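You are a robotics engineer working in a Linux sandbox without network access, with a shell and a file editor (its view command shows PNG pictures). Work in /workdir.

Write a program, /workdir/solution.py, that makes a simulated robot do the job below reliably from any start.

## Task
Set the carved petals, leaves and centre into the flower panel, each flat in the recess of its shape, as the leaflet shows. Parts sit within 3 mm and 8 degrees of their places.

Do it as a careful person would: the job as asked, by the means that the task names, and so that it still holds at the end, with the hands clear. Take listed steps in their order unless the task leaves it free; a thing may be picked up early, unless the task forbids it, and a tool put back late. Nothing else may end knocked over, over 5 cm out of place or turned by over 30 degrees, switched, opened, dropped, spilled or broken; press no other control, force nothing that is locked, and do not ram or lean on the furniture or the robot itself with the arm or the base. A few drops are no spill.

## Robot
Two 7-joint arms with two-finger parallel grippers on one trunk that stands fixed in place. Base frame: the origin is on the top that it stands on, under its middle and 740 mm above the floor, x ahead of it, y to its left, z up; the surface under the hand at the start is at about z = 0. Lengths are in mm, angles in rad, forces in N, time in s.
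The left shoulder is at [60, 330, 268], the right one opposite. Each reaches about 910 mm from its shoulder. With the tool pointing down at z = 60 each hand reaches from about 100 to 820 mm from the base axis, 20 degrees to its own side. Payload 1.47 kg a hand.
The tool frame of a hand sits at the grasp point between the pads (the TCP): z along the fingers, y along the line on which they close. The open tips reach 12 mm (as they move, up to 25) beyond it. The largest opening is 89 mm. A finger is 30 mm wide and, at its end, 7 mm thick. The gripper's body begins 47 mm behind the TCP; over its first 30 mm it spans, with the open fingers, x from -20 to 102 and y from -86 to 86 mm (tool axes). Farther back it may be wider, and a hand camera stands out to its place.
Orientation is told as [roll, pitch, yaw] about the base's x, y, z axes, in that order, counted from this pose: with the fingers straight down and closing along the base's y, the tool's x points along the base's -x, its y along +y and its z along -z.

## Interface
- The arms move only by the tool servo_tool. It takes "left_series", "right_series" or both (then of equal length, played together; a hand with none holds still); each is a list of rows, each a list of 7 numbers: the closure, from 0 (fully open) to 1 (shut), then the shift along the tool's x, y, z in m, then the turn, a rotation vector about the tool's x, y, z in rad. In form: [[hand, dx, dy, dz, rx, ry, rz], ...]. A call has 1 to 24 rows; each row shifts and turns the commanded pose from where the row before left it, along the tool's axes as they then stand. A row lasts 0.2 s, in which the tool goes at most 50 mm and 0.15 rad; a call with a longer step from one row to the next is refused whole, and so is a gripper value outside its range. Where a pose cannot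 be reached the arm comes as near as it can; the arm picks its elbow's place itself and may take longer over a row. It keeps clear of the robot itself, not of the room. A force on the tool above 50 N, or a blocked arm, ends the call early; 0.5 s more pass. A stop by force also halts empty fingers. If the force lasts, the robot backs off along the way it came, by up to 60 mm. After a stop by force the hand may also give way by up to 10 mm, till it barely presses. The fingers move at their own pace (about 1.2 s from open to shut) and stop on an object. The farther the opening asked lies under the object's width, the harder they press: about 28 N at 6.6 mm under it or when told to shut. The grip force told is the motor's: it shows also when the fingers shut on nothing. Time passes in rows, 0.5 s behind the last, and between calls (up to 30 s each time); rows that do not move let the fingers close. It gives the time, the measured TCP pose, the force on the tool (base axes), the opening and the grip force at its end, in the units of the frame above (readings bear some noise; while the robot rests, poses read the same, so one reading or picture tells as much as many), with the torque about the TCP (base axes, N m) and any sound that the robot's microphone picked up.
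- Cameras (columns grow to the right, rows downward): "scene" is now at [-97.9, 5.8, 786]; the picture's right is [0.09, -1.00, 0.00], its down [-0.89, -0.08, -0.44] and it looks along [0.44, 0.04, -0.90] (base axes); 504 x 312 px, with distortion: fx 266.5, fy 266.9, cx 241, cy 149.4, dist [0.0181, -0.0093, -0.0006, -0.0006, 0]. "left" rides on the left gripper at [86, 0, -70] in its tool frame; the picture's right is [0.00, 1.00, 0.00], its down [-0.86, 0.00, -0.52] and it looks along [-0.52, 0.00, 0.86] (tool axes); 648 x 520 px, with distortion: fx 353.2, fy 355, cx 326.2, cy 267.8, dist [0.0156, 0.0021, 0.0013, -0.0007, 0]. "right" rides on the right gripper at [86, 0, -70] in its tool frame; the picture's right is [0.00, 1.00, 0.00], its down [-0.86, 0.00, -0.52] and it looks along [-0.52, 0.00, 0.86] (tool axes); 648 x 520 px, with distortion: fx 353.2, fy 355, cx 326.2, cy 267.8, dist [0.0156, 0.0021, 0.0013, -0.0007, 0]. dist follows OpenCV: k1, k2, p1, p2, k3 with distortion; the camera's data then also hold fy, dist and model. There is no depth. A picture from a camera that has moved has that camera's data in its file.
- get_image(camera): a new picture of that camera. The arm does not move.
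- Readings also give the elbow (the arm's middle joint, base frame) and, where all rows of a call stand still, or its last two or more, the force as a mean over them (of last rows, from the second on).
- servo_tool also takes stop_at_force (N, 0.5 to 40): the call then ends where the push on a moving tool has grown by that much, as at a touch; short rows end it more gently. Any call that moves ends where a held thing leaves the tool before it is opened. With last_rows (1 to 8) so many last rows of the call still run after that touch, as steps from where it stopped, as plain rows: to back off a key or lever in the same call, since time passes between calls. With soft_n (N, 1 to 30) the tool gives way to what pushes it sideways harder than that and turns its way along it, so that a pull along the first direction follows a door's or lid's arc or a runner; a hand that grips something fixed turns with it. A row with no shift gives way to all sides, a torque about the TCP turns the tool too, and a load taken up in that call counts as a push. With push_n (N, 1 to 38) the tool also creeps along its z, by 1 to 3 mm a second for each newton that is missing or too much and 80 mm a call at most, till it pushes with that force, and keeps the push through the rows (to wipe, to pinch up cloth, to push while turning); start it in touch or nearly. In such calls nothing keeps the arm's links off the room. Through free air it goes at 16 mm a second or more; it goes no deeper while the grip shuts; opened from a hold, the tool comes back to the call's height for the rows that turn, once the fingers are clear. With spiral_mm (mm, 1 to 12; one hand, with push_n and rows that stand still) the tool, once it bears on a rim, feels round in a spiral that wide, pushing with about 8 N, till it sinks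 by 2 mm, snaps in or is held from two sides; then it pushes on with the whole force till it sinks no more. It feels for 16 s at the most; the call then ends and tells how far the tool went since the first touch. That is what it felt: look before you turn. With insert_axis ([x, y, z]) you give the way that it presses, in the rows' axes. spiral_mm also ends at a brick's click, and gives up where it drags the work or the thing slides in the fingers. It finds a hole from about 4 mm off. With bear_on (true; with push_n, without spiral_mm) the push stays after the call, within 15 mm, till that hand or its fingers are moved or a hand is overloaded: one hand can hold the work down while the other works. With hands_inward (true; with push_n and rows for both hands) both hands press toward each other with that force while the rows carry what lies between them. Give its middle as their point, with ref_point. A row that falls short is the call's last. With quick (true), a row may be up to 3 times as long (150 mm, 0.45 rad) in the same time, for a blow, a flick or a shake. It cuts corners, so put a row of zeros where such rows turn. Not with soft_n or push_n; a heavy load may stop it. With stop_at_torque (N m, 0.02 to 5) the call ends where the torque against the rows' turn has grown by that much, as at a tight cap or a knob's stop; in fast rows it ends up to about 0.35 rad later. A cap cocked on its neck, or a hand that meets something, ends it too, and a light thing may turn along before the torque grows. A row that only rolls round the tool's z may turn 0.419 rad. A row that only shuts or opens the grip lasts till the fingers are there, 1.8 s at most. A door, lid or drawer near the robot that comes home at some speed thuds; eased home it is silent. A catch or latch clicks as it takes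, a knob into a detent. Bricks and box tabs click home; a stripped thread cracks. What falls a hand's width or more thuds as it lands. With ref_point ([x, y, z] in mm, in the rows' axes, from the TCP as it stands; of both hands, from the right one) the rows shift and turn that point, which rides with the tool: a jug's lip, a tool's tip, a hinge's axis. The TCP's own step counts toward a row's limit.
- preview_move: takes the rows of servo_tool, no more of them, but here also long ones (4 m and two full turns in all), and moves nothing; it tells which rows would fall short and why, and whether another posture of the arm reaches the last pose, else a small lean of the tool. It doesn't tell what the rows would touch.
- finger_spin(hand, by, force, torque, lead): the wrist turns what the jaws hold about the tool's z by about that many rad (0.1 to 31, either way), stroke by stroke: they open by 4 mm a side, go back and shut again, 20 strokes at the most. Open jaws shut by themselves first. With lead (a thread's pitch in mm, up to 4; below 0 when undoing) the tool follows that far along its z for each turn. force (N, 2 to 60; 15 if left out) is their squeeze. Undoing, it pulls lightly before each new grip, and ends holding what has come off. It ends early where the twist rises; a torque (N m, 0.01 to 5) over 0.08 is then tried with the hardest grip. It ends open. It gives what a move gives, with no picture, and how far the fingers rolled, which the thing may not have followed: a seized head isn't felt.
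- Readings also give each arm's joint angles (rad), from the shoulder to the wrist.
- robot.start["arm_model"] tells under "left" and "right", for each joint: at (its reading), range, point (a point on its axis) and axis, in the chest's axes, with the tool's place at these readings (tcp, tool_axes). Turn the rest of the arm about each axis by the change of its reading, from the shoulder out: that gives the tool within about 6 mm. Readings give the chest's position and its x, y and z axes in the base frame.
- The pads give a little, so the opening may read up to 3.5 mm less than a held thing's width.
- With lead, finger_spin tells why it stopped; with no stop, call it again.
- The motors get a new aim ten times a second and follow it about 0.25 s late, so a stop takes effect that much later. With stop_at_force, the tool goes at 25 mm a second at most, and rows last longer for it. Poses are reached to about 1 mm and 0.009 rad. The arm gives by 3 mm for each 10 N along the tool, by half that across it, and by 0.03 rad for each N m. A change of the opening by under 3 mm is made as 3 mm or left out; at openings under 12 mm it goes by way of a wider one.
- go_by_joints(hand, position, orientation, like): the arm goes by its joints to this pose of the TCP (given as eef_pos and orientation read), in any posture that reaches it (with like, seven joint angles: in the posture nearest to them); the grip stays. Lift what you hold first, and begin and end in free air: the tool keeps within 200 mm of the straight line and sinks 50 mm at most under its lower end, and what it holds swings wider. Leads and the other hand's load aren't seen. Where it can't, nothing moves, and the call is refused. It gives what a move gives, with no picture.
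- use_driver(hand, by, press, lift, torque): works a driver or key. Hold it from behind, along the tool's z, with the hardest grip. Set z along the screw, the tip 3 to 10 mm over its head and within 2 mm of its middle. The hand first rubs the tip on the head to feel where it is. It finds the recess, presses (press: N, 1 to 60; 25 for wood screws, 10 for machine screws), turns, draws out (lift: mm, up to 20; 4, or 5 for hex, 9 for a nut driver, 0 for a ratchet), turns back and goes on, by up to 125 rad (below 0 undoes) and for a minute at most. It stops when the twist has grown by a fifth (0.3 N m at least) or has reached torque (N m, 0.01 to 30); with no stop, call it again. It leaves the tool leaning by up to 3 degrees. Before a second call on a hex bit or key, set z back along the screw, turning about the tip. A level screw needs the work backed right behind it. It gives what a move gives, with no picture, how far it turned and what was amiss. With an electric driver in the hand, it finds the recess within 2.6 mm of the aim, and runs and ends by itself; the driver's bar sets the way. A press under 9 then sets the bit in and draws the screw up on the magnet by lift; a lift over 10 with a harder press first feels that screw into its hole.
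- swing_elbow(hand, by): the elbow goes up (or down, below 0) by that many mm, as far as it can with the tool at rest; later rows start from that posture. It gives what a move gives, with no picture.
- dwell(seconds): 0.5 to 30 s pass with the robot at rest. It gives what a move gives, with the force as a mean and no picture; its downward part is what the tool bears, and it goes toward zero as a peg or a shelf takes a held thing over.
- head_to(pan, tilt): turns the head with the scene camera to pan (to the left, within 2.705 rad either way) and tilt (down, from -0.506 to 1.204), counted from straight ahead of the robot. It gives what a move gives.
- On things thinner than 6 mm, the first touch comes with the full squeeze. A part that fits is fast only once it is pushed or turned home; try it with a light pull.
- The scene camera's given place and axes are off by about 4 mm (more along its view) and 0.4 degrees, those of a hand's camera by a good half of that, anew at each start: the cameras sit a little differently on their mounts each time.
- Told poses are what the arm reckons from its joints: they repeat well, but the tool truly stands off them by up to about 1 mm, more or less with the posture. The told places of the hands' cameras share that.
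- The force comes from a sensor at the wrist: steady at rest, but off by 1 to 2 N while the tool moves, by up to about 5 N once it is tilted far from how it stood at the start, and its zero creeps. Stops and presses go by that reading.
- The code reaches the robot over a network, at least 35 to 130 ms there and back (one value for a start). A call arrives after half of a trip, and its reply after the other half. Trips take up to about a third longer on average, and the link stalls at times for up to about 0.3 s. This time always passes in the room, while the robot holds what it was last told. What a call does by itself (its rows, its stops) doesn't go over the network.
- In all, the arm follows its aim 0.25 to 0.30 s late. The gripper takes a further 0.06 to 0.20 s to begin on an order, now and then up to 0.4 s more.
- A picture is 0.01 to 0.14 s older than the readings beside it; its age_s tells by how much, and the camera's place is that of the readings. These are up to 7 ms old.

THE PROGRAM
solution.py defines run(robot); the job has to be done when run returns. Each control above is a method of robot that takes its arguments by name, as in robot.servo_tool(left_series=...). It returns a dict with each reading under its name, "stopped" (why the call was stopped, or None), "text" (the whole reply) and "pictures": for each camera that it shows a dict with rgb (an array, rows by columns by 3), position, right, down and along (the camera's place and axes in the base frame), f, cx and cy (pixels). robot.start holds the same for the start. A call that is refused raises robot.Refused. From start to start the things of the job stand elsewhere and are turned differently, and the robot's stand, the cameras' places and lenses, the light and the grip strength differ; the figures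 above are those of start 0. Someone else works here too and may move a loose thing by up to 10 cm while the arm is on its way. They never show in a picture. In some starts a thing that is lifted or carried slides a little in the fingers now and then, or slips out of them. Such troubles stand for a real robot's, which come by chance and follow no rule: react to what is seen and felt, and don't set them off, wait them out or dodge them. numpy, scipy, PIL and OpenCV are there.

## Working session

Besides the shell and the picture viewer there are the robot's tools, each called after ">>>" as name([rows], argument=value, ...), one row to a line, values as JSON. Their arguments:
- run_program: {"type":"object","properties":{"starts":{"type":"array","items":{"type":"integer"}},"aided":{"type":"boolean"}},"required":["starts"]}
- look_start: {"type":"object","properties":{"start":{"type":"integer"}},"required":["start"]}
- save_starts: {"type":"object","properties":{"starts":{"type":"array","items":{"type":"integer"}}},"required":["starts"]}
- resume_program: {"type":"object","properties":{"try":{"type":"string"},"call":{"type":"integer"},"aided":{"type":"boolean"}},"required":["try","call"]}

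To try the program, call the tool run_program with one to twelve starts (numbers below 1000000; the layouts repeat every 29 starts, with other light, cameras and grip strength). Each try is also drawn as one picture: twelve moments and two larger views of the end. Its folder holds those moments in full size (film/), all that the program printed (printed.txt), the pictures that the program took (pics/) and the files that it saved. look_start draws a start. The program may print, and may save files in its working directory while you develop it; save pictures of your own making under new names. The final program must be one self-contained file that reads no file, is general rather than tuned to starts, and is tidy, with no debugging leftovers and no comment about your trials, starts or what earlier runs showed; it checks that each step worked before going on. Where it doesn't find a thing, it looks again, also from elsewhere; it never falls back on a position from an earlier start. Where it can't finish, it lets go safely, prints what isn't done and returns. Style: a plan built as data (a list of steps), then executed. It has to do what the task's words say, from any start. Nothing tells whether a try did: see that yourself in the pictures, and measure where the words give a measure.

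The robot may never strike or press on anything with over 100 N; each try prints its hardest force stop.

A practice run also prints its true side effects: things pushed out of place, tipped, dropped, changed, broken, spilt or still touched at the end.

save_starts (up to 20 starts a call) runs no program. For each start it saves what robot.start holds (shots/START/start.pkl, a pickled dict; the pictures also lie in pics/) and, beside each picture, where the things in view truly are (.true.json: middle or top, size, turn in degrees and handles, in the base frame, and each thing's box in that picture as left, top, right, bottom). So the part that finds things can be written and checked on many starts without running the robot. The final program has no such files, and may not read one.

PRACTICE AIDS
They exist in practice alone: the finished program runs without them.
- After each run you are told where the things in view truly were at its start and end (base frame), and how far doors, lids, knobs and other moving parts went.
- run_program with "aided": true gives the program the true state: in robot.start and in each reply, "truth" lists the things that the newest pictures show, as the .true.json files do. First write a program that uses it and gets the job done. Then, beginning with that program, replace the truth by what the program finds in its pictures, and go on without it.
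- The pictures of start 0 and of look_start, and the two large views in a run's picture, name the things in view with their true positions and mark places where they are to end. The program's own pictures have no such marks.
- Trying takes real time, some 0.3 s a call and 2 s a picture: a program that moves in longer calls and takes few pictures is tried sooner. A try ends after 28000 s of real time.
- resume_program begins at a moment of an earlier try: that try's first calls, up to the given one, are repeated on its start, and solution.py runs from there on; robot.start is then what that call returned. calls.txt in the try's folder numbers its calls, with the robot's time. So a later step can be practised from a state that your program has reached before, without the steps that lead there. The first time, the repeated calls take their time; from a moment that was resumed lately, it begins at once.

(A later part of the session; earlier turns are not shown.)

```bash
cd /workdir; cat src/e_arm.py; cat src/d_room.py
```

```text
# ---------------------------------------------------------------- the arms

DOWN = np.diag([-1.0, 1.0, -1.0, 1.0])
UPPER_ARM, FOREARM, FOREARM_BEND = 297.7, 351.2, 0.2225
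WRIST_BACK, WRIST_ASIDE = 247.0, 76.0
REACH = (140.0, 625.0)
EASY_TWIST, MOST_TWIST = 2.4, 2.85
PARKED_JOINTS = [-0.6, -0.15, 0.0, 1.8, 0.0, 1.5, 0.0]


def hand_spheres():
    """Spheres round the gripper, the camera and the wrist, in the tool's frame.

    Gives their places, how these shift with the pads and with the fingertips, and radii that include a margin.
    """
    pieces = [(box(np.linspace(-15, 15, 7), (0, 7), (0, -4, -10, -17)), 1, 1, 1.0),
              (box((-15, 0, 15), (0, 13), (-21,)), 1, 1, 1.5),
              (box((-15, 0, 15), (0, 13), (-30, -42)), 1, 1, 2.5),
              (box((-18, 18), (24,), (-44,)), 1, 1, 5.0),
              (box((-20, 20), (42,), (-52, -80)), 1, 0, 6.0),
              (box((60, 102), (0, 45), (-52, -85)), 0, 0, 6.0),
              (box((0,), (18,), (-95,)), 0, 0, 46.0),
              (box((0,), (0,), (-135, -175, -215, -250)), 0, 0, 54.0)]
    spheres = [(point * [1, side, 1], [0, side * pad, 0], [0, 0, tip], radius)
               for points, pad, tip, radius in pieces for point in points for side in (1, -1)]
    return [np.array(column) for column in zip(*spheres)]


HAND, WITH_PAD, WITH_TIP, HAND_RADII = hand_spheres()


def hand_points(poses, openings):
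    """The middles of the hand's spheres at each pose."""
    openings = np.reshape(openings, (-1, 1, 1))
    return apply(poses, HAND + openings / 2 * WITH_PAD + fingertip(openings) * WITH_TIP)


def split_turn(pose):
    """The tool's yaw, and its lean from straight down as a rotation vector in the yawed frame."""
    rotation = Rotation.from_matrix((pose @ DOWN)[:3, :3])
    yaw = 2 * np.arctan2(*rotation.as_quat()[2:])
    return yaw, (Rotation.from_rotvec(-yaw * UP) * rotation).as_rotvec()


def line(start, end, pace=10.0):
    """Poses along the straight way from start to end, both included."""
    step = difference(start, end)
    count = int(np.ceil(max(np.linalg.norm(step[:3]), 200 * np.linalg.norm(step[3:])) / pace)) + 1
    return np.array([nudged(start, step * share) for share in np.linspace(0, 1, max(count, 2))])


def paced(path, stride):
    """The poses that successive rows reach along a path, starting and ending gently."""
    steps = np.array([difference(a, b) for a, b in zip(path, path[1:])])
    rows = np.maximum(np.linalg.norm(steps[:, :3], axis=1) / stride, np.linalg.norm(steps[:, 3:], axis=1) / 0.135)
    run = np.r_[0, np.cumsum(rows + 1e-9)]
    shares = np.ones(int(np.ceil(run[-1] + 1)) if run[-1] > 0.5 else 1)
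    shares[[0, -1]] = 0.5
    marks = np.interp(np.cumsum(shares) / shares.sum() * run[-1], run, np.arange(len(run)))
    index = np.minimum(marks.astype(int), len(steps) - 1)
    return [nudged(path[i], steps[i] * (mark - i)) for i, mark in zip(index, marks)]


class Arm:
    """One arm: its readings, what it can reach, and its moves."""

    def __init__(self, robot, side):
        self.robot, self.side = robot, side
        self.model = robot.start["arm_model"][side]
        self.shoulder = np.add(self.model["point"][1], robot.start["chest position"])
        self.take(robot.start)
        self.asked = self.opening
        picture = robot.start["pictures"].get(side) or robot.get_image(camera=side)["pictures"][side]
        self.camera = Camera(np.linalg.inv(self.pose) @ camera_pose(picture))

    def take(self, reading):
        self.reading, self.opening = reading, reading[self.side + "_gripper_width"]
        self.joints = reading[self.side + "_joint angles"]
        pose = shift(*reading[self.side + "_eef_pos"])
        pose[:3, :3] = Rotation.from_euler("xyz", reading[self.side + "_orientation"]).as_matrix()
        self.pose = pose @ DOWN

    @property
    def twist(self):
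        """The last joint's angle about the tool's z."""
        return self.joints[6] * np.sign(np.dot(self.model["axis"][6], self.model["tool_axes"][2]))

    @property
    def holding(self):
        """Whether something keeps the fingers from closing as far as they are told to."""
        return self.opening > self.asked + 5

    @property
    def askew(self):
        """Whether the arm has wandered from the posture that its moves are planned for."""
        elbow = self.posture(self.pose[None])[3][0]
        return abs(self.joints[2]) > 1.2 or np.linalg.norm(elbow - self.reading[self.side + "_elbow"]) > 45

    def yaw_for(self, point, twist):
        """About the yaw at which the last joint stands at that angle, with the tool at a point."""
        return np.arctan2(*(point - self.shoulder)[1::-1]) + np.pi - twist

    def posture(self, poses):
        """With the elbow up: whether the poses are in easy reach, the last joint's angle, the wrist and the elbow."""
        along = poses[:, :3, 2]
        head = poses[:, :3, 3] - WRIST_BACK * along - self.shoulder
        aside = unit(head * [1, 1, 0])
        for _ in range(8):
            wrist = head - WRIST_ASIDE * aside
            span, ahead = np.linalg.norm(wrist, axis=1), unit(wrist * [1, 1, 0])
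            corner = np.arccos(np.clip((span ** 2 + FOREARM ** 2 - UPPER_ARM ** 2) / (2 * span * FOREARM), -1, 1))
            slope = (np.arcsin(wrist[:, 2] / span) - corner)[:, None]
            forearm = ahead * np.cos(slope - FOREARM_BEND) + UP * np.sin(slope - FOREARM_BEND)
            bend = (forearm * along).sum(1)
            aside = unit(forearm - bend[:, None] * along)
        elbow = wrist - FOREARM * (ahead * np.cos(slope) + UP * np.sin(slope))
        twist = np.arctan2((np.cross(aside, poses[:, :3, 0]) * along).sum(1), (aside * poses[:, :3, 0]).sum(1))
        easy = ((span > REACH[0]) & (span < REACH[1]) & (abs(bend) < 0.95) & ((aside * ahead).sum(1) > -0.2)
                & (ahead[:, 0] > -0.75) & (np.hypot(wrist[:, 0], wrist[:, 1]) > 90)
                & (np.linalg.norm(head - WRIST_ASIDE * aside - wrist, axis=1) < 3))
        return easy, twist, wrist + self.shoulder, elbow + self.shoulder

    def room_from_columns(self, poses):
        """How much farther the hand stays from both arms' columns than the robot is sure to allow."""
        columns = self.shoulder[:2] * [[1, 1], [1, -1]]
        points = apply(poses, box((0,), (0,), (-38, -115)))[..., :2]
        return (np.linalg.norm(points[:, :, None] - columns, axis=-1) - [[130, 130], [100, 170]]).min((1, 2))

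    def sweep(self, start, end, bulge=0.0, haste=0.0, erect=False):
        """Poses from start to end that turn the tool the way round that the last joint allows.

        The way bulges to its left by so many mm. With haste (from -1 to 1) the tool turns late or
        early. If erect, it points straight down on the middle of the way.
        """
        (yaw0, lean0), (yaw1, lean1) = split_turn(start), split_turn(end)
        twists = self.posture(np.array([start, end]))[1]
        rough0, rough1 = self.yaw_for(start[:3, 3], twists[0]), self.yaw_for(end[:3, 3], twists[1])
        yawing = rough1 + wrap(yaw1 - rough1) - rough0 - wrap(yaw0 - rough0)
        leaning = np.linalg.norm([lean0, lean1]) * 2.5 if erect else np.linalg.norm(lean1 - lean0)
        way = end[:3, 3] - start[:3, 3]
        size = max(np.linalg.norm(way) + abs(bulge), 150 * abs(yawing), 200 * leaning)
        shares = np.linspace(0, 1, int(size * (1 + abs(haste) / 2) / 12) + 2)[:, None]
        hump = 4 * shares * (1 - shares)
        places = start[:3, 3] + shares * way + hump * bulge * unit(np.cross(UP, way))
        turned = shares + haste * hump / 4
        leans = (lean0 + turned * (lean1 - lean0)) * (1 - erect * hump)
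        poses = upright(*places.T, yaw0 + yawing * turned[:, 0])
        poses[:, :3, :3] = poses[:, :3, :3] @ Rotation.from_rotvec(leans).as_matrix()
        return poses @ DOWN

    def rows(self, poses):
        closure = float(np.clip(1 - self.asked / FULL_OPENING, 0, 1))
        steps = [difference(np.eye(4), np.linalg.inv(a) @ b) for a, b in zip([self.pose, *poses], poses)]
        return [[closure, *map(float, step[:3] / 1000), *map(float, step[3:])] for step in steps]

    def would_reach(self, legs):
        """Asks the robot whether the arm can follow these legs from where it is."""
        spare_rows = (24 - len(legs)) / sum(len(leg) for leg in legs)
        poses = [leg[round(i)] for leg in legs
                 for i in np.linspace(0, len(leg) - 1, 2 + int(spare_rows * len(leg)))[1:]]
        try:
            return "fall short" not in self.robot.preview_move(**{self.side + "_series": self.rows(poses)})["text"]
        except self.robot.Refused:
            return False

    def play(self, poses, **options):
        """Moves through the poses, one row each; gives the reason if the move was stopped."""
        while len(poses):
            poses = [*line(self.pose, poses[0], 25)[1:], *poses[1:]]
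            batch, poses = poses[:24], poses[24:]
            try:
                self.take(self.robot.servo_tool(**{self.side + "_series": self.rows(batch)}, **options))
            except self.robot.Refused as refusal:
                raise Trouble(f"a move of the {self.side} hand was refused: {refusal}") from refusal
            stopped = self.reading["stopped"]
            if stopped and "left the tool" in stopped:
                raise Trouble(f"a part slipped out of the {self.side} hand")
            if "out of reach" in self.reading["text"]:
                raise Trouble(f"a pose was out of the {self.side} hand's reach")
            if stopped:
                return stopped
        return None

    def follow(self, legs, stride=45.0):
        """Moves freely along the legs and makes sure that the tool arrives."""
        stopped = self.play([pose for leg in legs for pose in paced(leg, stride)])
        if stopped:
            raise Trouble(f"the {self.side} hand {stopped}")
        miss = difference(legs[-1][-1], self.pose)
        if np.linalg.norm(miss[:3]) > 12 or np.linalg.norm(miss[3:]) > 0.08:
            raise Trouble(f"the {self.side} hand did not arrive")

    def go(self, pose, stride=25.0):
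        self.follow([line(self.pose, pose)], stride)

    def lift(self, height):
        self.go(shift(z=height) @ self.pose)

    def feel(self, start, end, force):
        """Moves slowly from start to end, or till the tool meets that force; tells whether it was stopped."""
        return bool(self.play(line(start, end, 4.0), stop_at_force=force))

    def push_down(self, force, step=np.eye(4), **options):
        """Presses straight down with that force, on the spot or while making a step."""
        self.play(line(self.pose, step @ self.pose, 5.0), push_n=force,
                  insert_axis=[float(c) for c in -self.pose[2, :3]], **options)

    def set_opening(self, opening):
        self.asked = opening
        self.play([self.pose])

    def straighten(self):
        """Brings the parked arm into the posture that its moves are planned for."""
        try:
            self.take(self.robot.go_by_joints(hand=self.side, position=self.reading[self.side + "_eef_pos"],
                                              orientation=self.reading[self.side + "_orientation"], like=PARKED_JOINTS))
        except self.robot.Refused:
            self.take(self.robot.swing_elbow(hand=self.side, by=100))

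    def look(self):
        return View(self.robot.get_image(camera=self.side)["pictures"][self.side], self.camera, self.opening)

    def looking(self, eye, yaw, slant=0.0):
        """The tool pose that puts the camera at a point, looking down, or slanted back over the fingers."""
        level = upright(*eye.T, yaw) @ turn(1, -slant) @ rigid([[0, 1, 0], [1, 0, 0], -UP], (0, 0, 0))
        return level @ np.linalg.inv(self.camera.mount)


# ---------------------------------------------------------------- what stands in the way

# Convex bodies are kept as their extents along these directions.
FACETS = np.r_[at_height(disc_outline(2), 0), unit(at_height(disc_outline(2)[::2], 1)), [UP, -UP]]


class Solid:
    """A convex body, given by points in its own frame."""

    def __init__(self, pose, points):
        self.inverse, self.extents = np.linalg.inv(pose), (points @ FACETS.T).max(0)
        hull = apply(pose, points)
        self.low, self.high = hull.min(0), hull.max(0)

    def lower(self, spare, points, radii):
        """Lowers the room that spheres have to spare to what this body leaves them, if that is little."""
        near = np.arange(len(points))
        for axis in (1, 0, 2):
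            values, margins = points[near, axis], radii[near] + 15
            near = near[(values > self.low[axis] - margins) & (values < self.high[axis] + margins)]
        if len(near):
            own = (apply(self.inverse, points[near]) @ FACETS.T - self.extents).max(-1)
            spare[near] = np.minimum(spare[near], own - radii[near])


# The robot's upright parts, as (x, y, radius, height).
MAST = (0.0, 0.0, 50.0, 900.0)


def base_posts(shoulder):
    x, y, z = shoulder
    return [(x, y, 64.0, 14.0), (x, y, 50.0, 150.0), (x, y, 55.0, z + 40)]


def ground_pixels(view, known):
    """The pixels that show the bare mat or table, or one of the known low things."""
    mat, table, pale, *wood = view.unlike(MAT, TABLE, PALE, *[shape.colour for shape in SHAPES])
    bare = (np.minimum(mat, table) < np.minimum(pale, np.min(wood, 0))) & ((mat < 0.25) | (table < 0.2))
    ground = cv2.blur((bare | view.covered(known, 3)).astype(np.float32), (5, 5)) > 0.45
    ground = ~np.any([np.zeros_like(ground)] + blobs(grown(grown(~ground, -4), 4), 300), 0)
    return np.any([np.zeros_like(ground)] + blobs(ground, 2500), 0)


class Room:
    """The space that unknown things may fill: whatever no camera has looked through."""

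    CORNER, CELL, COUNT = np.array([-120.0, -900.0, 4.0]), np.array([5.0, 5.0, 8.0]), (192, 361, 35)

    def __init__(self, views, known, posts):
        post_hulls = [np.r_[at_height(disc_outline(2 * radius + 16) + [x, y], 0),
                            at_height(disc_outline(2 * radius + 16) + [x, y], min(height, 300))]
                      for x, y, radius, height in posts]
        shown = []
        for view in views:
            facing = [hull for hull in post_hulls if ((hull - view.eye) @ view.pose[:3, 2]).min() > 10]
            blind = view.fingers(12) | view.covered(facing)
            shown.append(np.where(blind, 0, np.where(ground_pixels(view, known), 1, 2)).astype(np.uint8))
        floor = np.moveaxis(np.indices(self.COUNT[:2]), 0, -1).reshape(-1, 2) * self.CELL[:2] + self.CORNER[:2]
        self.filled = np.zeros(self.COUNT, bool)
        below = np.zeros(self.COUNT[:2], bool)
        for level in range(self.COUNT[2]):
            points = at_height(floor, self.CORNER[2] + level * self.CELL[2])
            sights = np.array([view.pick(image, view.project(points), 0) for view, image in zip(views, shown)])
            free, covered = ((sights == code).any(0).reshape(below.shape) for code in (1, 2))
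            filled = grown(grown(~free & (covered | below), -1), 1)
            if level == 0:
                # Things overhang only where their footprint has a notch, as a folded card does.
                footprint = grown(grown(filled, 20), -20) | filled
            below = filled & footprint & (grown(below, 1) | (level == 0))
            self.filled[..., level] = below
        self.distance = ndimage.distance_transform_edt(
            np.pad(~self.filled, ((0, 0), (0, 0), (0, 14)), constant_values=True), self.CELL).astype(np.float32)

    def free_around(self, points):
        """How far points are from the unknown things."""
        cells = np.moveaxis((points - self.CORNER) / self.CELL, -1, 0)
        return ndimage.map_coordinates(self.distance, cells, order=1, mode="nearest") - 4

    def spare(self, points, radii, posts, solids):
        """How far spheres stay from the table, the robot's trunk, the unknown things and the given solids."""
        radii = np.broadcast_to(radii, points.shape[:-1])
        distances = np.minimum(self.free_around(points), points[..., 2])
        for x, y, radius, height in posts:
            beside = np.sqrt((points[..., 0] - x) ** 2 + (points[..., 1] - y) ** 2) - radius
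            distances = np.minimum(distances, np.maximum(beside, points[..., 2] - height))
        spare = distances - radii
        low = points[..., 2] - radii < max(solid.high[2] for solid in solids) + 15
        points, radii, least = points[low], radii[low], spare[low]
        for solid in solids:
            solid.lower(least, points, radii)
        spare[low] = least
        return spare
```

```bash
cd /workdir; cat src/f_plan.py
```

```text
# ---------------------------------------------------------------- choosing grips and ways

HOVER, LIFT, CARRY = 65.0, 30.0, 42.0
WIDE, NARROW = 18.0, 7.0
BULGES = (0, 60, -60, 130, -130, 210, -210)
# In degrees; above 0 the camera rises, below 0 it sinks toward the table.
LEANS = (0, 10, -10, 20, -20, 30, -28, -35, 43, 55)
RIGHTING_LEAN = 65
ALONGS = (0, 5, -5, 9, -9, 13, -13)
GRIP_HEIGHTS = {ROUND: (8.5, 11.0), LONG: (8.0, 9.5), SHORT: (8.0, 9.5), LEAF: (8.0, 9.5), CENTRE: (23.0,)}
NO_LOAD = np.zeros((0, 3))

# Grips as arrays: the tool's pose in the part's frame, the part's width between the pads, and a cost.
Grips = namedtuple("Grips", "poses widths costs")
# The opening is that with which the hand comes. Without a recess, the target is a place on the table;
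# without a width, the part is dragged there.
Move = namedtuple("Move", "arm part grip width opening target recess")


@dataclass(eq=False)
class Part:
    shape: Shape
    pose: np.ndarray

    @property
    def middle(self):
        return apply(self.pose, self.shape.middle)[0]

    @property
    def toppled(self):
        """Whether it lies otherwise than upright on the table."""
        return tilt_of(self.pose) > 0.01 or self.pose[2, 3] > 0.01

    def load(self, grips):
        """Its points in the tool's frame; it may be touching something, so it is taken a little smaller."""
        return apply(np.linalg.inv(grips), 0.88 * self.shape.points[::3] + 0.12 * self.shape.middle)


def solid_of(shape, pose):
    return Solid(pose, shape.points * [1, 1, 1 + 1 / shape.height])


def backed(poses, distance):
    """Tool poses drawn back along the fingers."""
    return poses @ shift(z=-distance)


def raised(poses, height):
    return shift(z=height) @ poses


def some(grips, chosen):
    return Grips(*(column[chosen] for column in grips))


def grips_on(points, stances, costs, most_skew, give):
    """Grips on a convex body in each stance, for level closing directions all round, the cheapest first.

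    A stance is a pose of the fingers' ends, seen from the middle between both contacts. The pads
    sink in by the give. The skew is the angle between the closing direction and the line through the contacts.
    """
    found = []
    for closing in turn(2, np.arange(24) * np.pi / 12):
        own = points @ closing[:3, :3]
        near, far = (own[side * own[:, 1] > (side * own[:, 1]).max() - give].mean(0) for side in (1, -1))
        width = np.ptp(own[:, 1])
        skew = np.arctan(np.linalg.norm((near - far)[::2]) / width)
        if skew < most_skew and width < FULL_OPENING - WIDE:
            poses = closing @ shift(*(near + far) / 2) @ backed(stances, fingertip(width))
            # A long part squirts out from between the pads unless its tips are met squarely.
            firm = (width < 45) | (skew < 0.15) & (tilt_of(stances @ DOWN) < 0.55)
            found.append(some(Grips(poses, np.full(len(costs), width), costs + 3 * skew + 0.06 * width), firm))
    grips = Grips(*map(np.concatenate, zip(*found)))
    return some(grips, np.argsort(grips.costs, kind="stable"))


def seating_grips(shape):
    """Grips on an upright part's wall that keep it true and stay above the panel.

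    They differ in the closing direction, the lean about it, the place along the fingers' ends and the height.
    """
    choices = box(np.radians(LEANS), ALONGS, GRIP_HEIGHTS[shape])
    leans, alongs, heights = choices[abs(choices[:, 1] + 5 * np.sign(choices[:, 0])) <= 10].T
    costs = 1.5 * abs(leans) + (alongs / 12) ** 2 * np.cos(2 * leans) + 0.25 * (heights - heights.min())
    stances = shift(z=heights) @ turn(1, leans) @ DOWN @ shift(-alongs)
    return grips_on(at_height(shape.outline, 0), stances, costs, 0.25, 0.15)


def shifting_grips(part):
    """Grips that will do for moving a part, however it lies."""
    leans, alongs, depths = box(np.radians(LEANS), ALONGS, (7, 4, 1, -2, -5)).T
    costs = 1.5 * abs(leans) + (alongs / 12) ** 2 + 0.15 * abs(depths - 4)
    stances = turn(1, leans) @ DOWN @ shift(-alongs, 0, depths)
    grips = grips_on(apply(part.pose, part.shape.points), stances, costs, 0.75, 1.0)
    grips = grips._replace(poses=np.linalg.inv(part.pose) @ grips.poses)
    x, y, z = np.moveaxis(apply(np.linalg.inv(grips.poses), part.shape.points), -1, 0)
    between_pads = (abs(x) < FINGER_HALF_WIDTH - 1) & (z < fingertip(grips.widths)[:, None] - 2)
    return some(grips, np.ptp(y * between_pads, axis=1) > grips.widths - 0.7)


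def rests_for(shape, grips, leans):
    """For each grip, the most upright pose in which it can put the part down with one of the leans, and its cost."""
    rests, costs = [], []
    for lean in np.radians(leans):
        poses = turn(1, lean) @ DOWN @ np.linalg.inv(grips.poses)
        x, y, _ = apply(poses, shape.middle)[:, 0].T
        rests.append(shift(-x, -y, -(poses[:, 2, :3] @ shape.points.T).min(1) - poses[:, 2, 3]) @ poses)
        clear = (hand_points(rests[-1] @ grips.poses, grips.widths)[..., 2] > HAND_RADII).all(1)
        costs.append(np.where(clear, 4 * tilt_of(poses) + 1.5 * abs(lean), np.inf))
    return np.array(rests)[np.argmin(costs, 0), np.arange(len(grips.costs))], np.min(costs, 0)


def cheapest_first(grips, options_with):
    """The moves from options_with(grips), a list of costs and moves; dearer grips are weighed only when needed."""
    waiting, first, count = [], 0, 60
    while first < len(grips.costs):
        waiting = sorted(waiting + options_with(some(grips, slice(first, first + count))), key=lambda option: option[0])
        first, count = first + count, 2 * count
        while waiting and (first >= len(grips.costs) or waiting[0][0] < grips.costs[first] + 1.2):
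            yield waiting.pop(0)[1]


def few_each(moves, count):
    """The first few moves of each arm with each part."""
    tries = Counter()
    for move in moves:
        tries[move.arm, move.part] += 1
        if tries[move.arm, move.part] <= count:
            yield move


class Planner:
    """Knows where everything is, and finds grips and ways that keep clear of it."""

    def __init__(self, arms):
        self.arms = arms
        self.panel = self.room = None
        self.loose, self.seated, self.mishaps, self.remembered = [], set(), [], {}
        self.grips = {shape: seating_grips(shape) for shape in SHAPES}

    def avoid(self, arm, pose):
        """Makes poses like this one dearer from now on."""
        self.mishaps.append((arm, pose))
        self.remembered.clear()

    def seat(self, recess):
        return self.panel @ RECESSES[recess].pose

    def vacant(self, shape):
        return [i for i, recess in enumerate(RECESSES) if recess.shape is shape and i not in self.seated]

    def missing(self, shape):
        """Whether fewer loose parts of this kind are known than are still needed."""
        return len(self.vacant(shape)) > sum(part.shape is shape for part in self.loose)

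    def standing(self, without=None):
        """Shapes and poses of all parts, loose or set."""
        return ([(part.shape, part.pose) for part in self.loose if part is not without]
                + [(RECESSES[i].shape, self.seat(i)) for i in self.seated])

    def panel_solids(self):
        return [Solid(self.panel, hull) for hull in panel_hulls(np.eye(4))]

    def solids(self, without=None):
        return self.panel_solids() + [solid_of(*part) for part in self.standing(without)]

    def posts(self, arm):
        other = next(other for other in self.arms if other is not arm)
        return [MAST, *base_posts(arm.shoulder), *base_posts(other.shoulder), (*other.shoulder[:2], 70.0, 700.0)]

    def clearance(self, arm, poses, openings, solids, load=NO_LOAD, most_twist=MOST_TWIST):
        """The room to spare round the arm at each pose; far below 0 where the pose is out of easy reach.

        The load is a held part's points in the tool's frame.
        """
        easy, twist, wrist, elbow = arm.posture(poses)
        easy &= abs(twist) < most_twist
        spare = np.full(len(poses), -99.0)
        if easy.any():
            hand = hand_points(poses[easy], np.broadcast_to(openings, len(poses))[easy])
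            forearm = wrist[easy, None] + (elbow - wrist)[easy, None] * np.linspace(0, 1, 6)[:, None]
            points = np.concatenate([hand, apply(poses, load)[easy], forearm], 1)
            radii = np.r_[HAND_RADII, np.zeros(load.shape[-2]), np.full(6, 62.0)]
            spare[easy] = self.room.spare(points, radii, self.posts(arm), solids).min(1)
        return np.minimum(spare, 9 + arm.room_from_columns(poses) / 2)

    def standing_cost(self, arm, poses, widths, spread, solids, away=raised):
        """What it costs to come to each pose and to work the fingers there; infinite where it cannot be."""
        spare = np.full(len(poses), 30.0)
        for distance, extra in ((0, spread), (0, 0), (12, spread), (LIFT, spread), (HOVER, spread)):
            left = np.flatnonzero(spare > 0)
            if len(left):
                spare[left] = np.minimum(spare[left], self.clearance(
                    arm, away(poses[left], distance), widths[left] + extra, solids))
        strain = (arm.posture(poses)[1] / EASY_TWIST) ** 4 + 0.2 * np.maximum(6 - arm.room_from_columns(poses), 0)
        for failed in (pose for other, pose in self.mishaps if other is arm):
            strain += 3 * ((gap(poses, failed) < 15) & ((poses[:, :3, :3] * failed[:3, :3]).sum((1, 2)) > 2.8))
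        return np.where(spare > 0, 1.2 / (1 + np.maximum(spare, 0)) + strain, np.inf)

    def pick_costs(self, arm, part, grips):
        """For each grip, the cost of taking the part with it and the opening to come with."""
        solids, poses = self.solids(part), part.pose @ grips.poses
        costs = self.standing_cost(arm, poses, grips.widths, WIDE, solids, backed)
        tight = ~np.isfinite(costs)
        costs[tight] = 1 + self.standing_cost(arm, poses[tight], grips.widths[tight], NARROW, solids, backed)
        for distance in (12, LIFT):
            left = np.flatnonzero(np.isfinite(costs))
            loads = part.load(grips.poses[left])
            blocked = self.clearance(arm, backed(poses[left], distance), grips.widths[left], solids, loads) <= 0
            costs[left[blocked]] = np.inf
        return costs + grips.costs, grips.widths + np.where(tight, NARROW, WIDE)

    def seating_costs(self, arm, target, grips, seated):
        """For each grip, the cost of setting a part into the target pose beside these seated parts."""
        key = (arm, target.tobytes(), grips.poses.tobytes(), frozenset(seated))
        if key not in self.remembered:
            solids = self.panel_solids() + [solid_of(RECESSES[i].shape, self.seat(i)) for i in seated]
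            self.remembered[key] = self.standing_cost(arm, target @ grips.poses, grips.widths, NARROW, solids)
        return self.remembered[key]

    @cached_property
    def keystone(self):
        """The recess that closes the ring of round petals.

        Only a corner of a leaning finger fits between two neighbours, so it is the one where that is easiest.
        """
        grips = self.grips[ROUND]
        grips = some(grips, tilt_of(grips.poses @ DOWN) > 0.7)
        return min(range(8), key=lambda i: min(
            (self.seating_costs(arm, self.seat(i), grips, set(range(8)) - {i}) + grips.costs).min() for arm in self.arms))

    def targets(self, shape):
        """The recesses to be filled next and the part's poses in them; the ring of round petals grows at its ends."""
        vacant = self.vacant(shape)
        if shape is ROUND and len(vacant) > 1:
            vacant = [i for i in vacant if i != self.keystone]
            vacant = [i for i in vacant if {(i + 1) % 8, (i - 1) % 8} & self.seated] or vacant
        return [(i, self.seat(i) @ turn(2, k * np.pi / 2)) for i in vacant for k in range(4 if shape is CENTRE else 1)]

    def direct_moves(self, parts):
        """Moves that take one of the parts (all of one kind) straight to a recess, the cheapest first."""
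        targets = self.targets(parts[0].shape)

        def options_with(grips):
            options = []
            for arm in self.arms:
                places = np.array([self.seating_costs(arm, seat, grips, self.seated) for _, seat in targets])
                usable = np.isfinite(places).any(0)
                fitting, places = some(grips, usable), places[:, usable]
                for part in parts if usable.any() else []:
                    costs, openings = self.pick_costs(arm, part, fitting)
                    totals = costs + places + np.linalg.norm(arm.pose[:3, 3] - part.pose[:3, 3]) / 600
                    for t, g in zip(*np.unravel_index(np.argsort(totals, axis=None)[:4], totals.shape)):
                        options.append((totals[t, g], Move(arm, part, fitting.poses[g], fitting.widths[g],
                                                           openings[g], targets[t][1], targets[t][0])))
            return [option for option in options if np.isfinite(option[0])]

        return cheapest_first(self.grips[parts[0].shape], options_with)

    def handiest(self, spots, part):
        """Those of the spots on the table that have ample room for a part and for a leaning hand, the best first."""
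        solids, ring = self.solids(part), at_height(disc_outline(2)[::2], 0)
        room = np.zeros(len(spots))
        for radius in (0, 20, 35, 50, 65, 80):
            clear = self.room.spare(spots[:, None] + radius * ring, 7, self.posts(self.arms[0]), solids).min(1) > 0
            room = np.where(clear & (room >= radius - 20), radius + 1, room)
        reach = np.min([np.linalg.norm(spots - arm.shoulder, axis=1) for arm in self.arms], 0)
        costs = (np.linalg.norm(spots - self.panel[:3, 3], axis=1) - 5 * room
                 + 2 * np.maximum(400 - reach, 0) + np.maximum(240 - spots[:, 0], 0))
        return spots[[i for i in np.argsort(costs) if room[i] > 35]]

    def free_spots(self, part):
        """Some places to put a part down, well apart from each other."""
        chosen = []
        for spot in self.handiest(box(np.arange(90, 600, 15), np.arange(-480, 481, 15), (10,)), part):
            if len(chosen) < 10 and all(np.linalg.norm(spot - other) > 80 for other in chosen):
                chosen.append(spot)
        return [shift(x, y) for x, y, _ in chosen]

    def leads_on(self, part, pose):
        """Whether the part could go straight to a recess if it stood in that pose."""
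        former, part.pose = part.pose, pose
        onward = next(self.direct_moves([part]), None)
        part.pose = former
        return onward is not None

    def placings(self, move):
        """The move with its target shifted to free spots and turned to suit the arm, and the part's next move."""
        part = move.part
        for spot in self.free_spots(part):
            targets = spot @ turn(2, np.arange(12) * np.pi / 6) @ move.target
            costs = self.standing_cost(move.arm, targets @ move.grip, np.full(12, move.width), WIDE,
                                       self.solids(part), backed)
            targets = targets[np.argsort(costs)[:np.isfinite(costs).sum()]]
            fitting = (target for target in targets if part.toppled or self.leads_on(part, target))
            yield from (move._replace(target=target) for target in islice(fitting, 1))

    def shifting_moves(self, part, leans):
        """Moves that put a part down elsewhere, as upright as can be with these leans, the cheapest first."""
        grips = shifting_grips(part)
        grips = grips._replace(costs=grips.costs + rests_for(part.shape, grips, leans)[1])

        def options_with(grips):
            rests, options = rests_for(part.shape, grips, leans)[0], []
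            for arm in self.arms:
                costs, openings = self.pick_costs(arm, part, grips)
                options += [(costs[g], Move(arm, part, grips.poses[g], grips.widths[g], openings[g], rests[g], None))
                            for g in np.argsort(costs)[:3] if np.isfinite(costs[g])]
            return options

        moves = cheapest_first(some(grips, np.argsort(grips.costs)[:np.isfinite(grips.costs).sum()]), options_with)
        return (placed for move in few_each(moves, 6) for placed in islice(self.placings(move), 2))

    def touching_poses(self, arm, shape, pose):
        """Tool poses in which shut fingers touch the top of a part, the best first."""
        points = apply(pose, shape.points)
        summit = points[points[:, 2] > points[:, 2].max() - 1].mean(0)
        yaws, leans = np.array(list(product(np.arange(12) * np.pi / 6, np.radians(LEANS)))).T
        poses = (upright(*summit, yaw_of(pose) + yaws) @ turn(1, leans) @ DOWN
                 @ shift(FINGER_HALF_WIDTH * np.sign(leans), 0, -fingertip(0)))
        costs = (self.standing_cost(arm, raised(poses, 5), np.zeros(len(poses)), 0, self.solids())
                 + 2 * abs(np.sin(yaws)) + 3 * abs(leans) + 2 * (leans != 0))
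        return poses[np.argsort(costs)[:np.isfinite(costs).sum()]]

    def dragging_moves(self, part):
        """Moves that drag a part along the table, with shut fingers on its top, to where it has more room."""
        start = part.middle[:2]
        spots = at_height(start + np.concatenate([disc_outline(2 * way)[::2] for way in (45, 70, 100)]), 10)
        touches = [(arm, pose) for arm in self.arms for pose in self.touching_poses(arm, part.shape, part.pose)[:8]]
        for spot, (arm, pose) in product(self.handiest(spots, part), touches):
            step, grip = shift(*spot[:2] - start), np.linalg.inv(part.pose) @ pose
            if self.clearance(arm, line(pose, step @ pose)[1:], 0, self.solids(part), part.load(grip)).min() > 0:
                yield Move(arm, part, grip, 0.0, 0.0, step @ part.pose, None)

    def moves(self, shape):
        """The moves worth trying with the loose parts of this kind, the best first; toppled ones go before all."""
        parts = [part for part in self.loose if part.shape is shape]
        for part in (part for part in parts if part.toppled):
            yield from self.shifting_moves(part, LEANS + (RIGHTING_LEAN,))
            yield from self.shifting_moves(part, LEANS[:7])
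        ready = [part for part in parts if not part.toppled]
        if ready:
            yield from few_each(self.direct_moves(ready), 5)
        in_the_way = [other for other in self.loose if other.shape is not shape
                      and any(gap(other.pose, part.pose) < 75 for part in parts)]
        for part in ready + in_the_way:
            yield from self.shifting_moves(part, LEANS)
        for part in (part for part in parts if part.middle[2] < PANEL_TOP):
            yield from few_each(self.dragging_moves(part), 8)

    def outlooks(self, arm, point, distance, twist, slant, earlier):
        """Tool poses whose camera has a clear sight of a point from about that side, the best first.

        They do not look from the same direction as the earlier eyes did.
        """
        choices = product(np.arange(-8, 8) * np.pi / 8, (0.2, 0.6, 0.9), (0, 60, 130), (0, 0.3, -0.3))
        asides, slants, farther, off_middle = np.array(list(choices)).T
        yaws, solids = arm.yaw_for(point, twist + asides), self.solids()
        backs = (turn(2, yaws) @ turn(1, -slants))[:, :3, 2]
        poses = arm.looking(point + (distance + farther)[:, None] * backs, yaws, slants + off_middle)
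        sights = point + backs[:, None] * np.linspace(50, distance, 10)[:, None]
        usable = ((self.clearance(arm, poses, FULL_OPENING, solids) > 5)
                  & (self.room.spare(sights, 3, self.posts(arm), solids).min(1) > 0)
                  & (backs @ unit(np.reshape(earlier, (-1, 3)) - point).T < np.cos(0.35)).all(1))
        costs = abs(asides) + 2 * abs(slants - slant) + farther / 70 + 2 * abs(off_middle)
        return poses[usable][np.argsort(costs[usable])]

    def route(self, arm, start, end, opening, solids, load=NO_LOAD):
        """Legs from one pose to another that keep clear of everything, if need be by way of the table's middle."""
        legs = self.way(arm, start, end, opening, solids, load)
        for height, twist in product((150, 300), (0, -1.5, 1.5)):
            place = self.panel[:3, 3] + [-30, 0, height]
            hub = upright(*place, arm.yaw_for(place, twist)) @ DOWN
            if not legs and self.clearance(arm, hub[None], opening, solids, load) > 10:
                onward = self.way(arm, hub, end, opening, solids, load)
                inward = onward and self.way(arm, start, hub, opening, solids, load)
                legs = inward and inward + onward
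        return legs

    def way(self, arm, start, end, opening, solids, load):
        """Legs up, across and down that keep clear of everything, as low as can be; None if there are none."""

        def spare_at(poses):
            return self.clearance(arm, poses, opening, solids, load, MOST_TWIST + 0.1)

        def is_free(poses):
            # Near its ends, a way may have as little room as they have.
            from_ends = np.linalg.norm(poses[:, None, :3, 3] - ends[:, :3, 3], axis=2)
            needed = np.clip((spare_at_ends - 1 + 0.15 * from_ends).min(1), -10, 10)
            return (spare_at(poses) > needed).all() and (abs(np.diff(arm.posture(poses)[1])) < 1).all()

        ends = np.array([start, end])
        spare_at_ends = spare_at(ends)
        bulges = [bulge for bulge in BULGES if abs(bulge) <= gap(start, end)]
        stances = (False, True) if tilt_of(ends @ DOWN).max() > 0.3 else (False,)
        for level in np.unique(np.minimum(ends[:, 2, 3].min() + [0, 15, 30, 45, 65, 100, 180, 280], 420)):
            a, b = (raised(pose, max(0, level - pose[2, 3])) for pose in ends)
            up, down = line(start, a), line(b, end)
            if not (is_free(up) and is_free(down)):
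                continue
            for haste, erect, bulge in product((0, 1, -1), stances, bulges):
                across = arm.sweep(a, b, bulge, haste, erect)
                if is_free(across[::4]) and is_free(across):
                    return [leg for leg in (up, across, down) if leg is across or abs(leg[0] - leg[-1]).max() > 1e-3]
        return None
```

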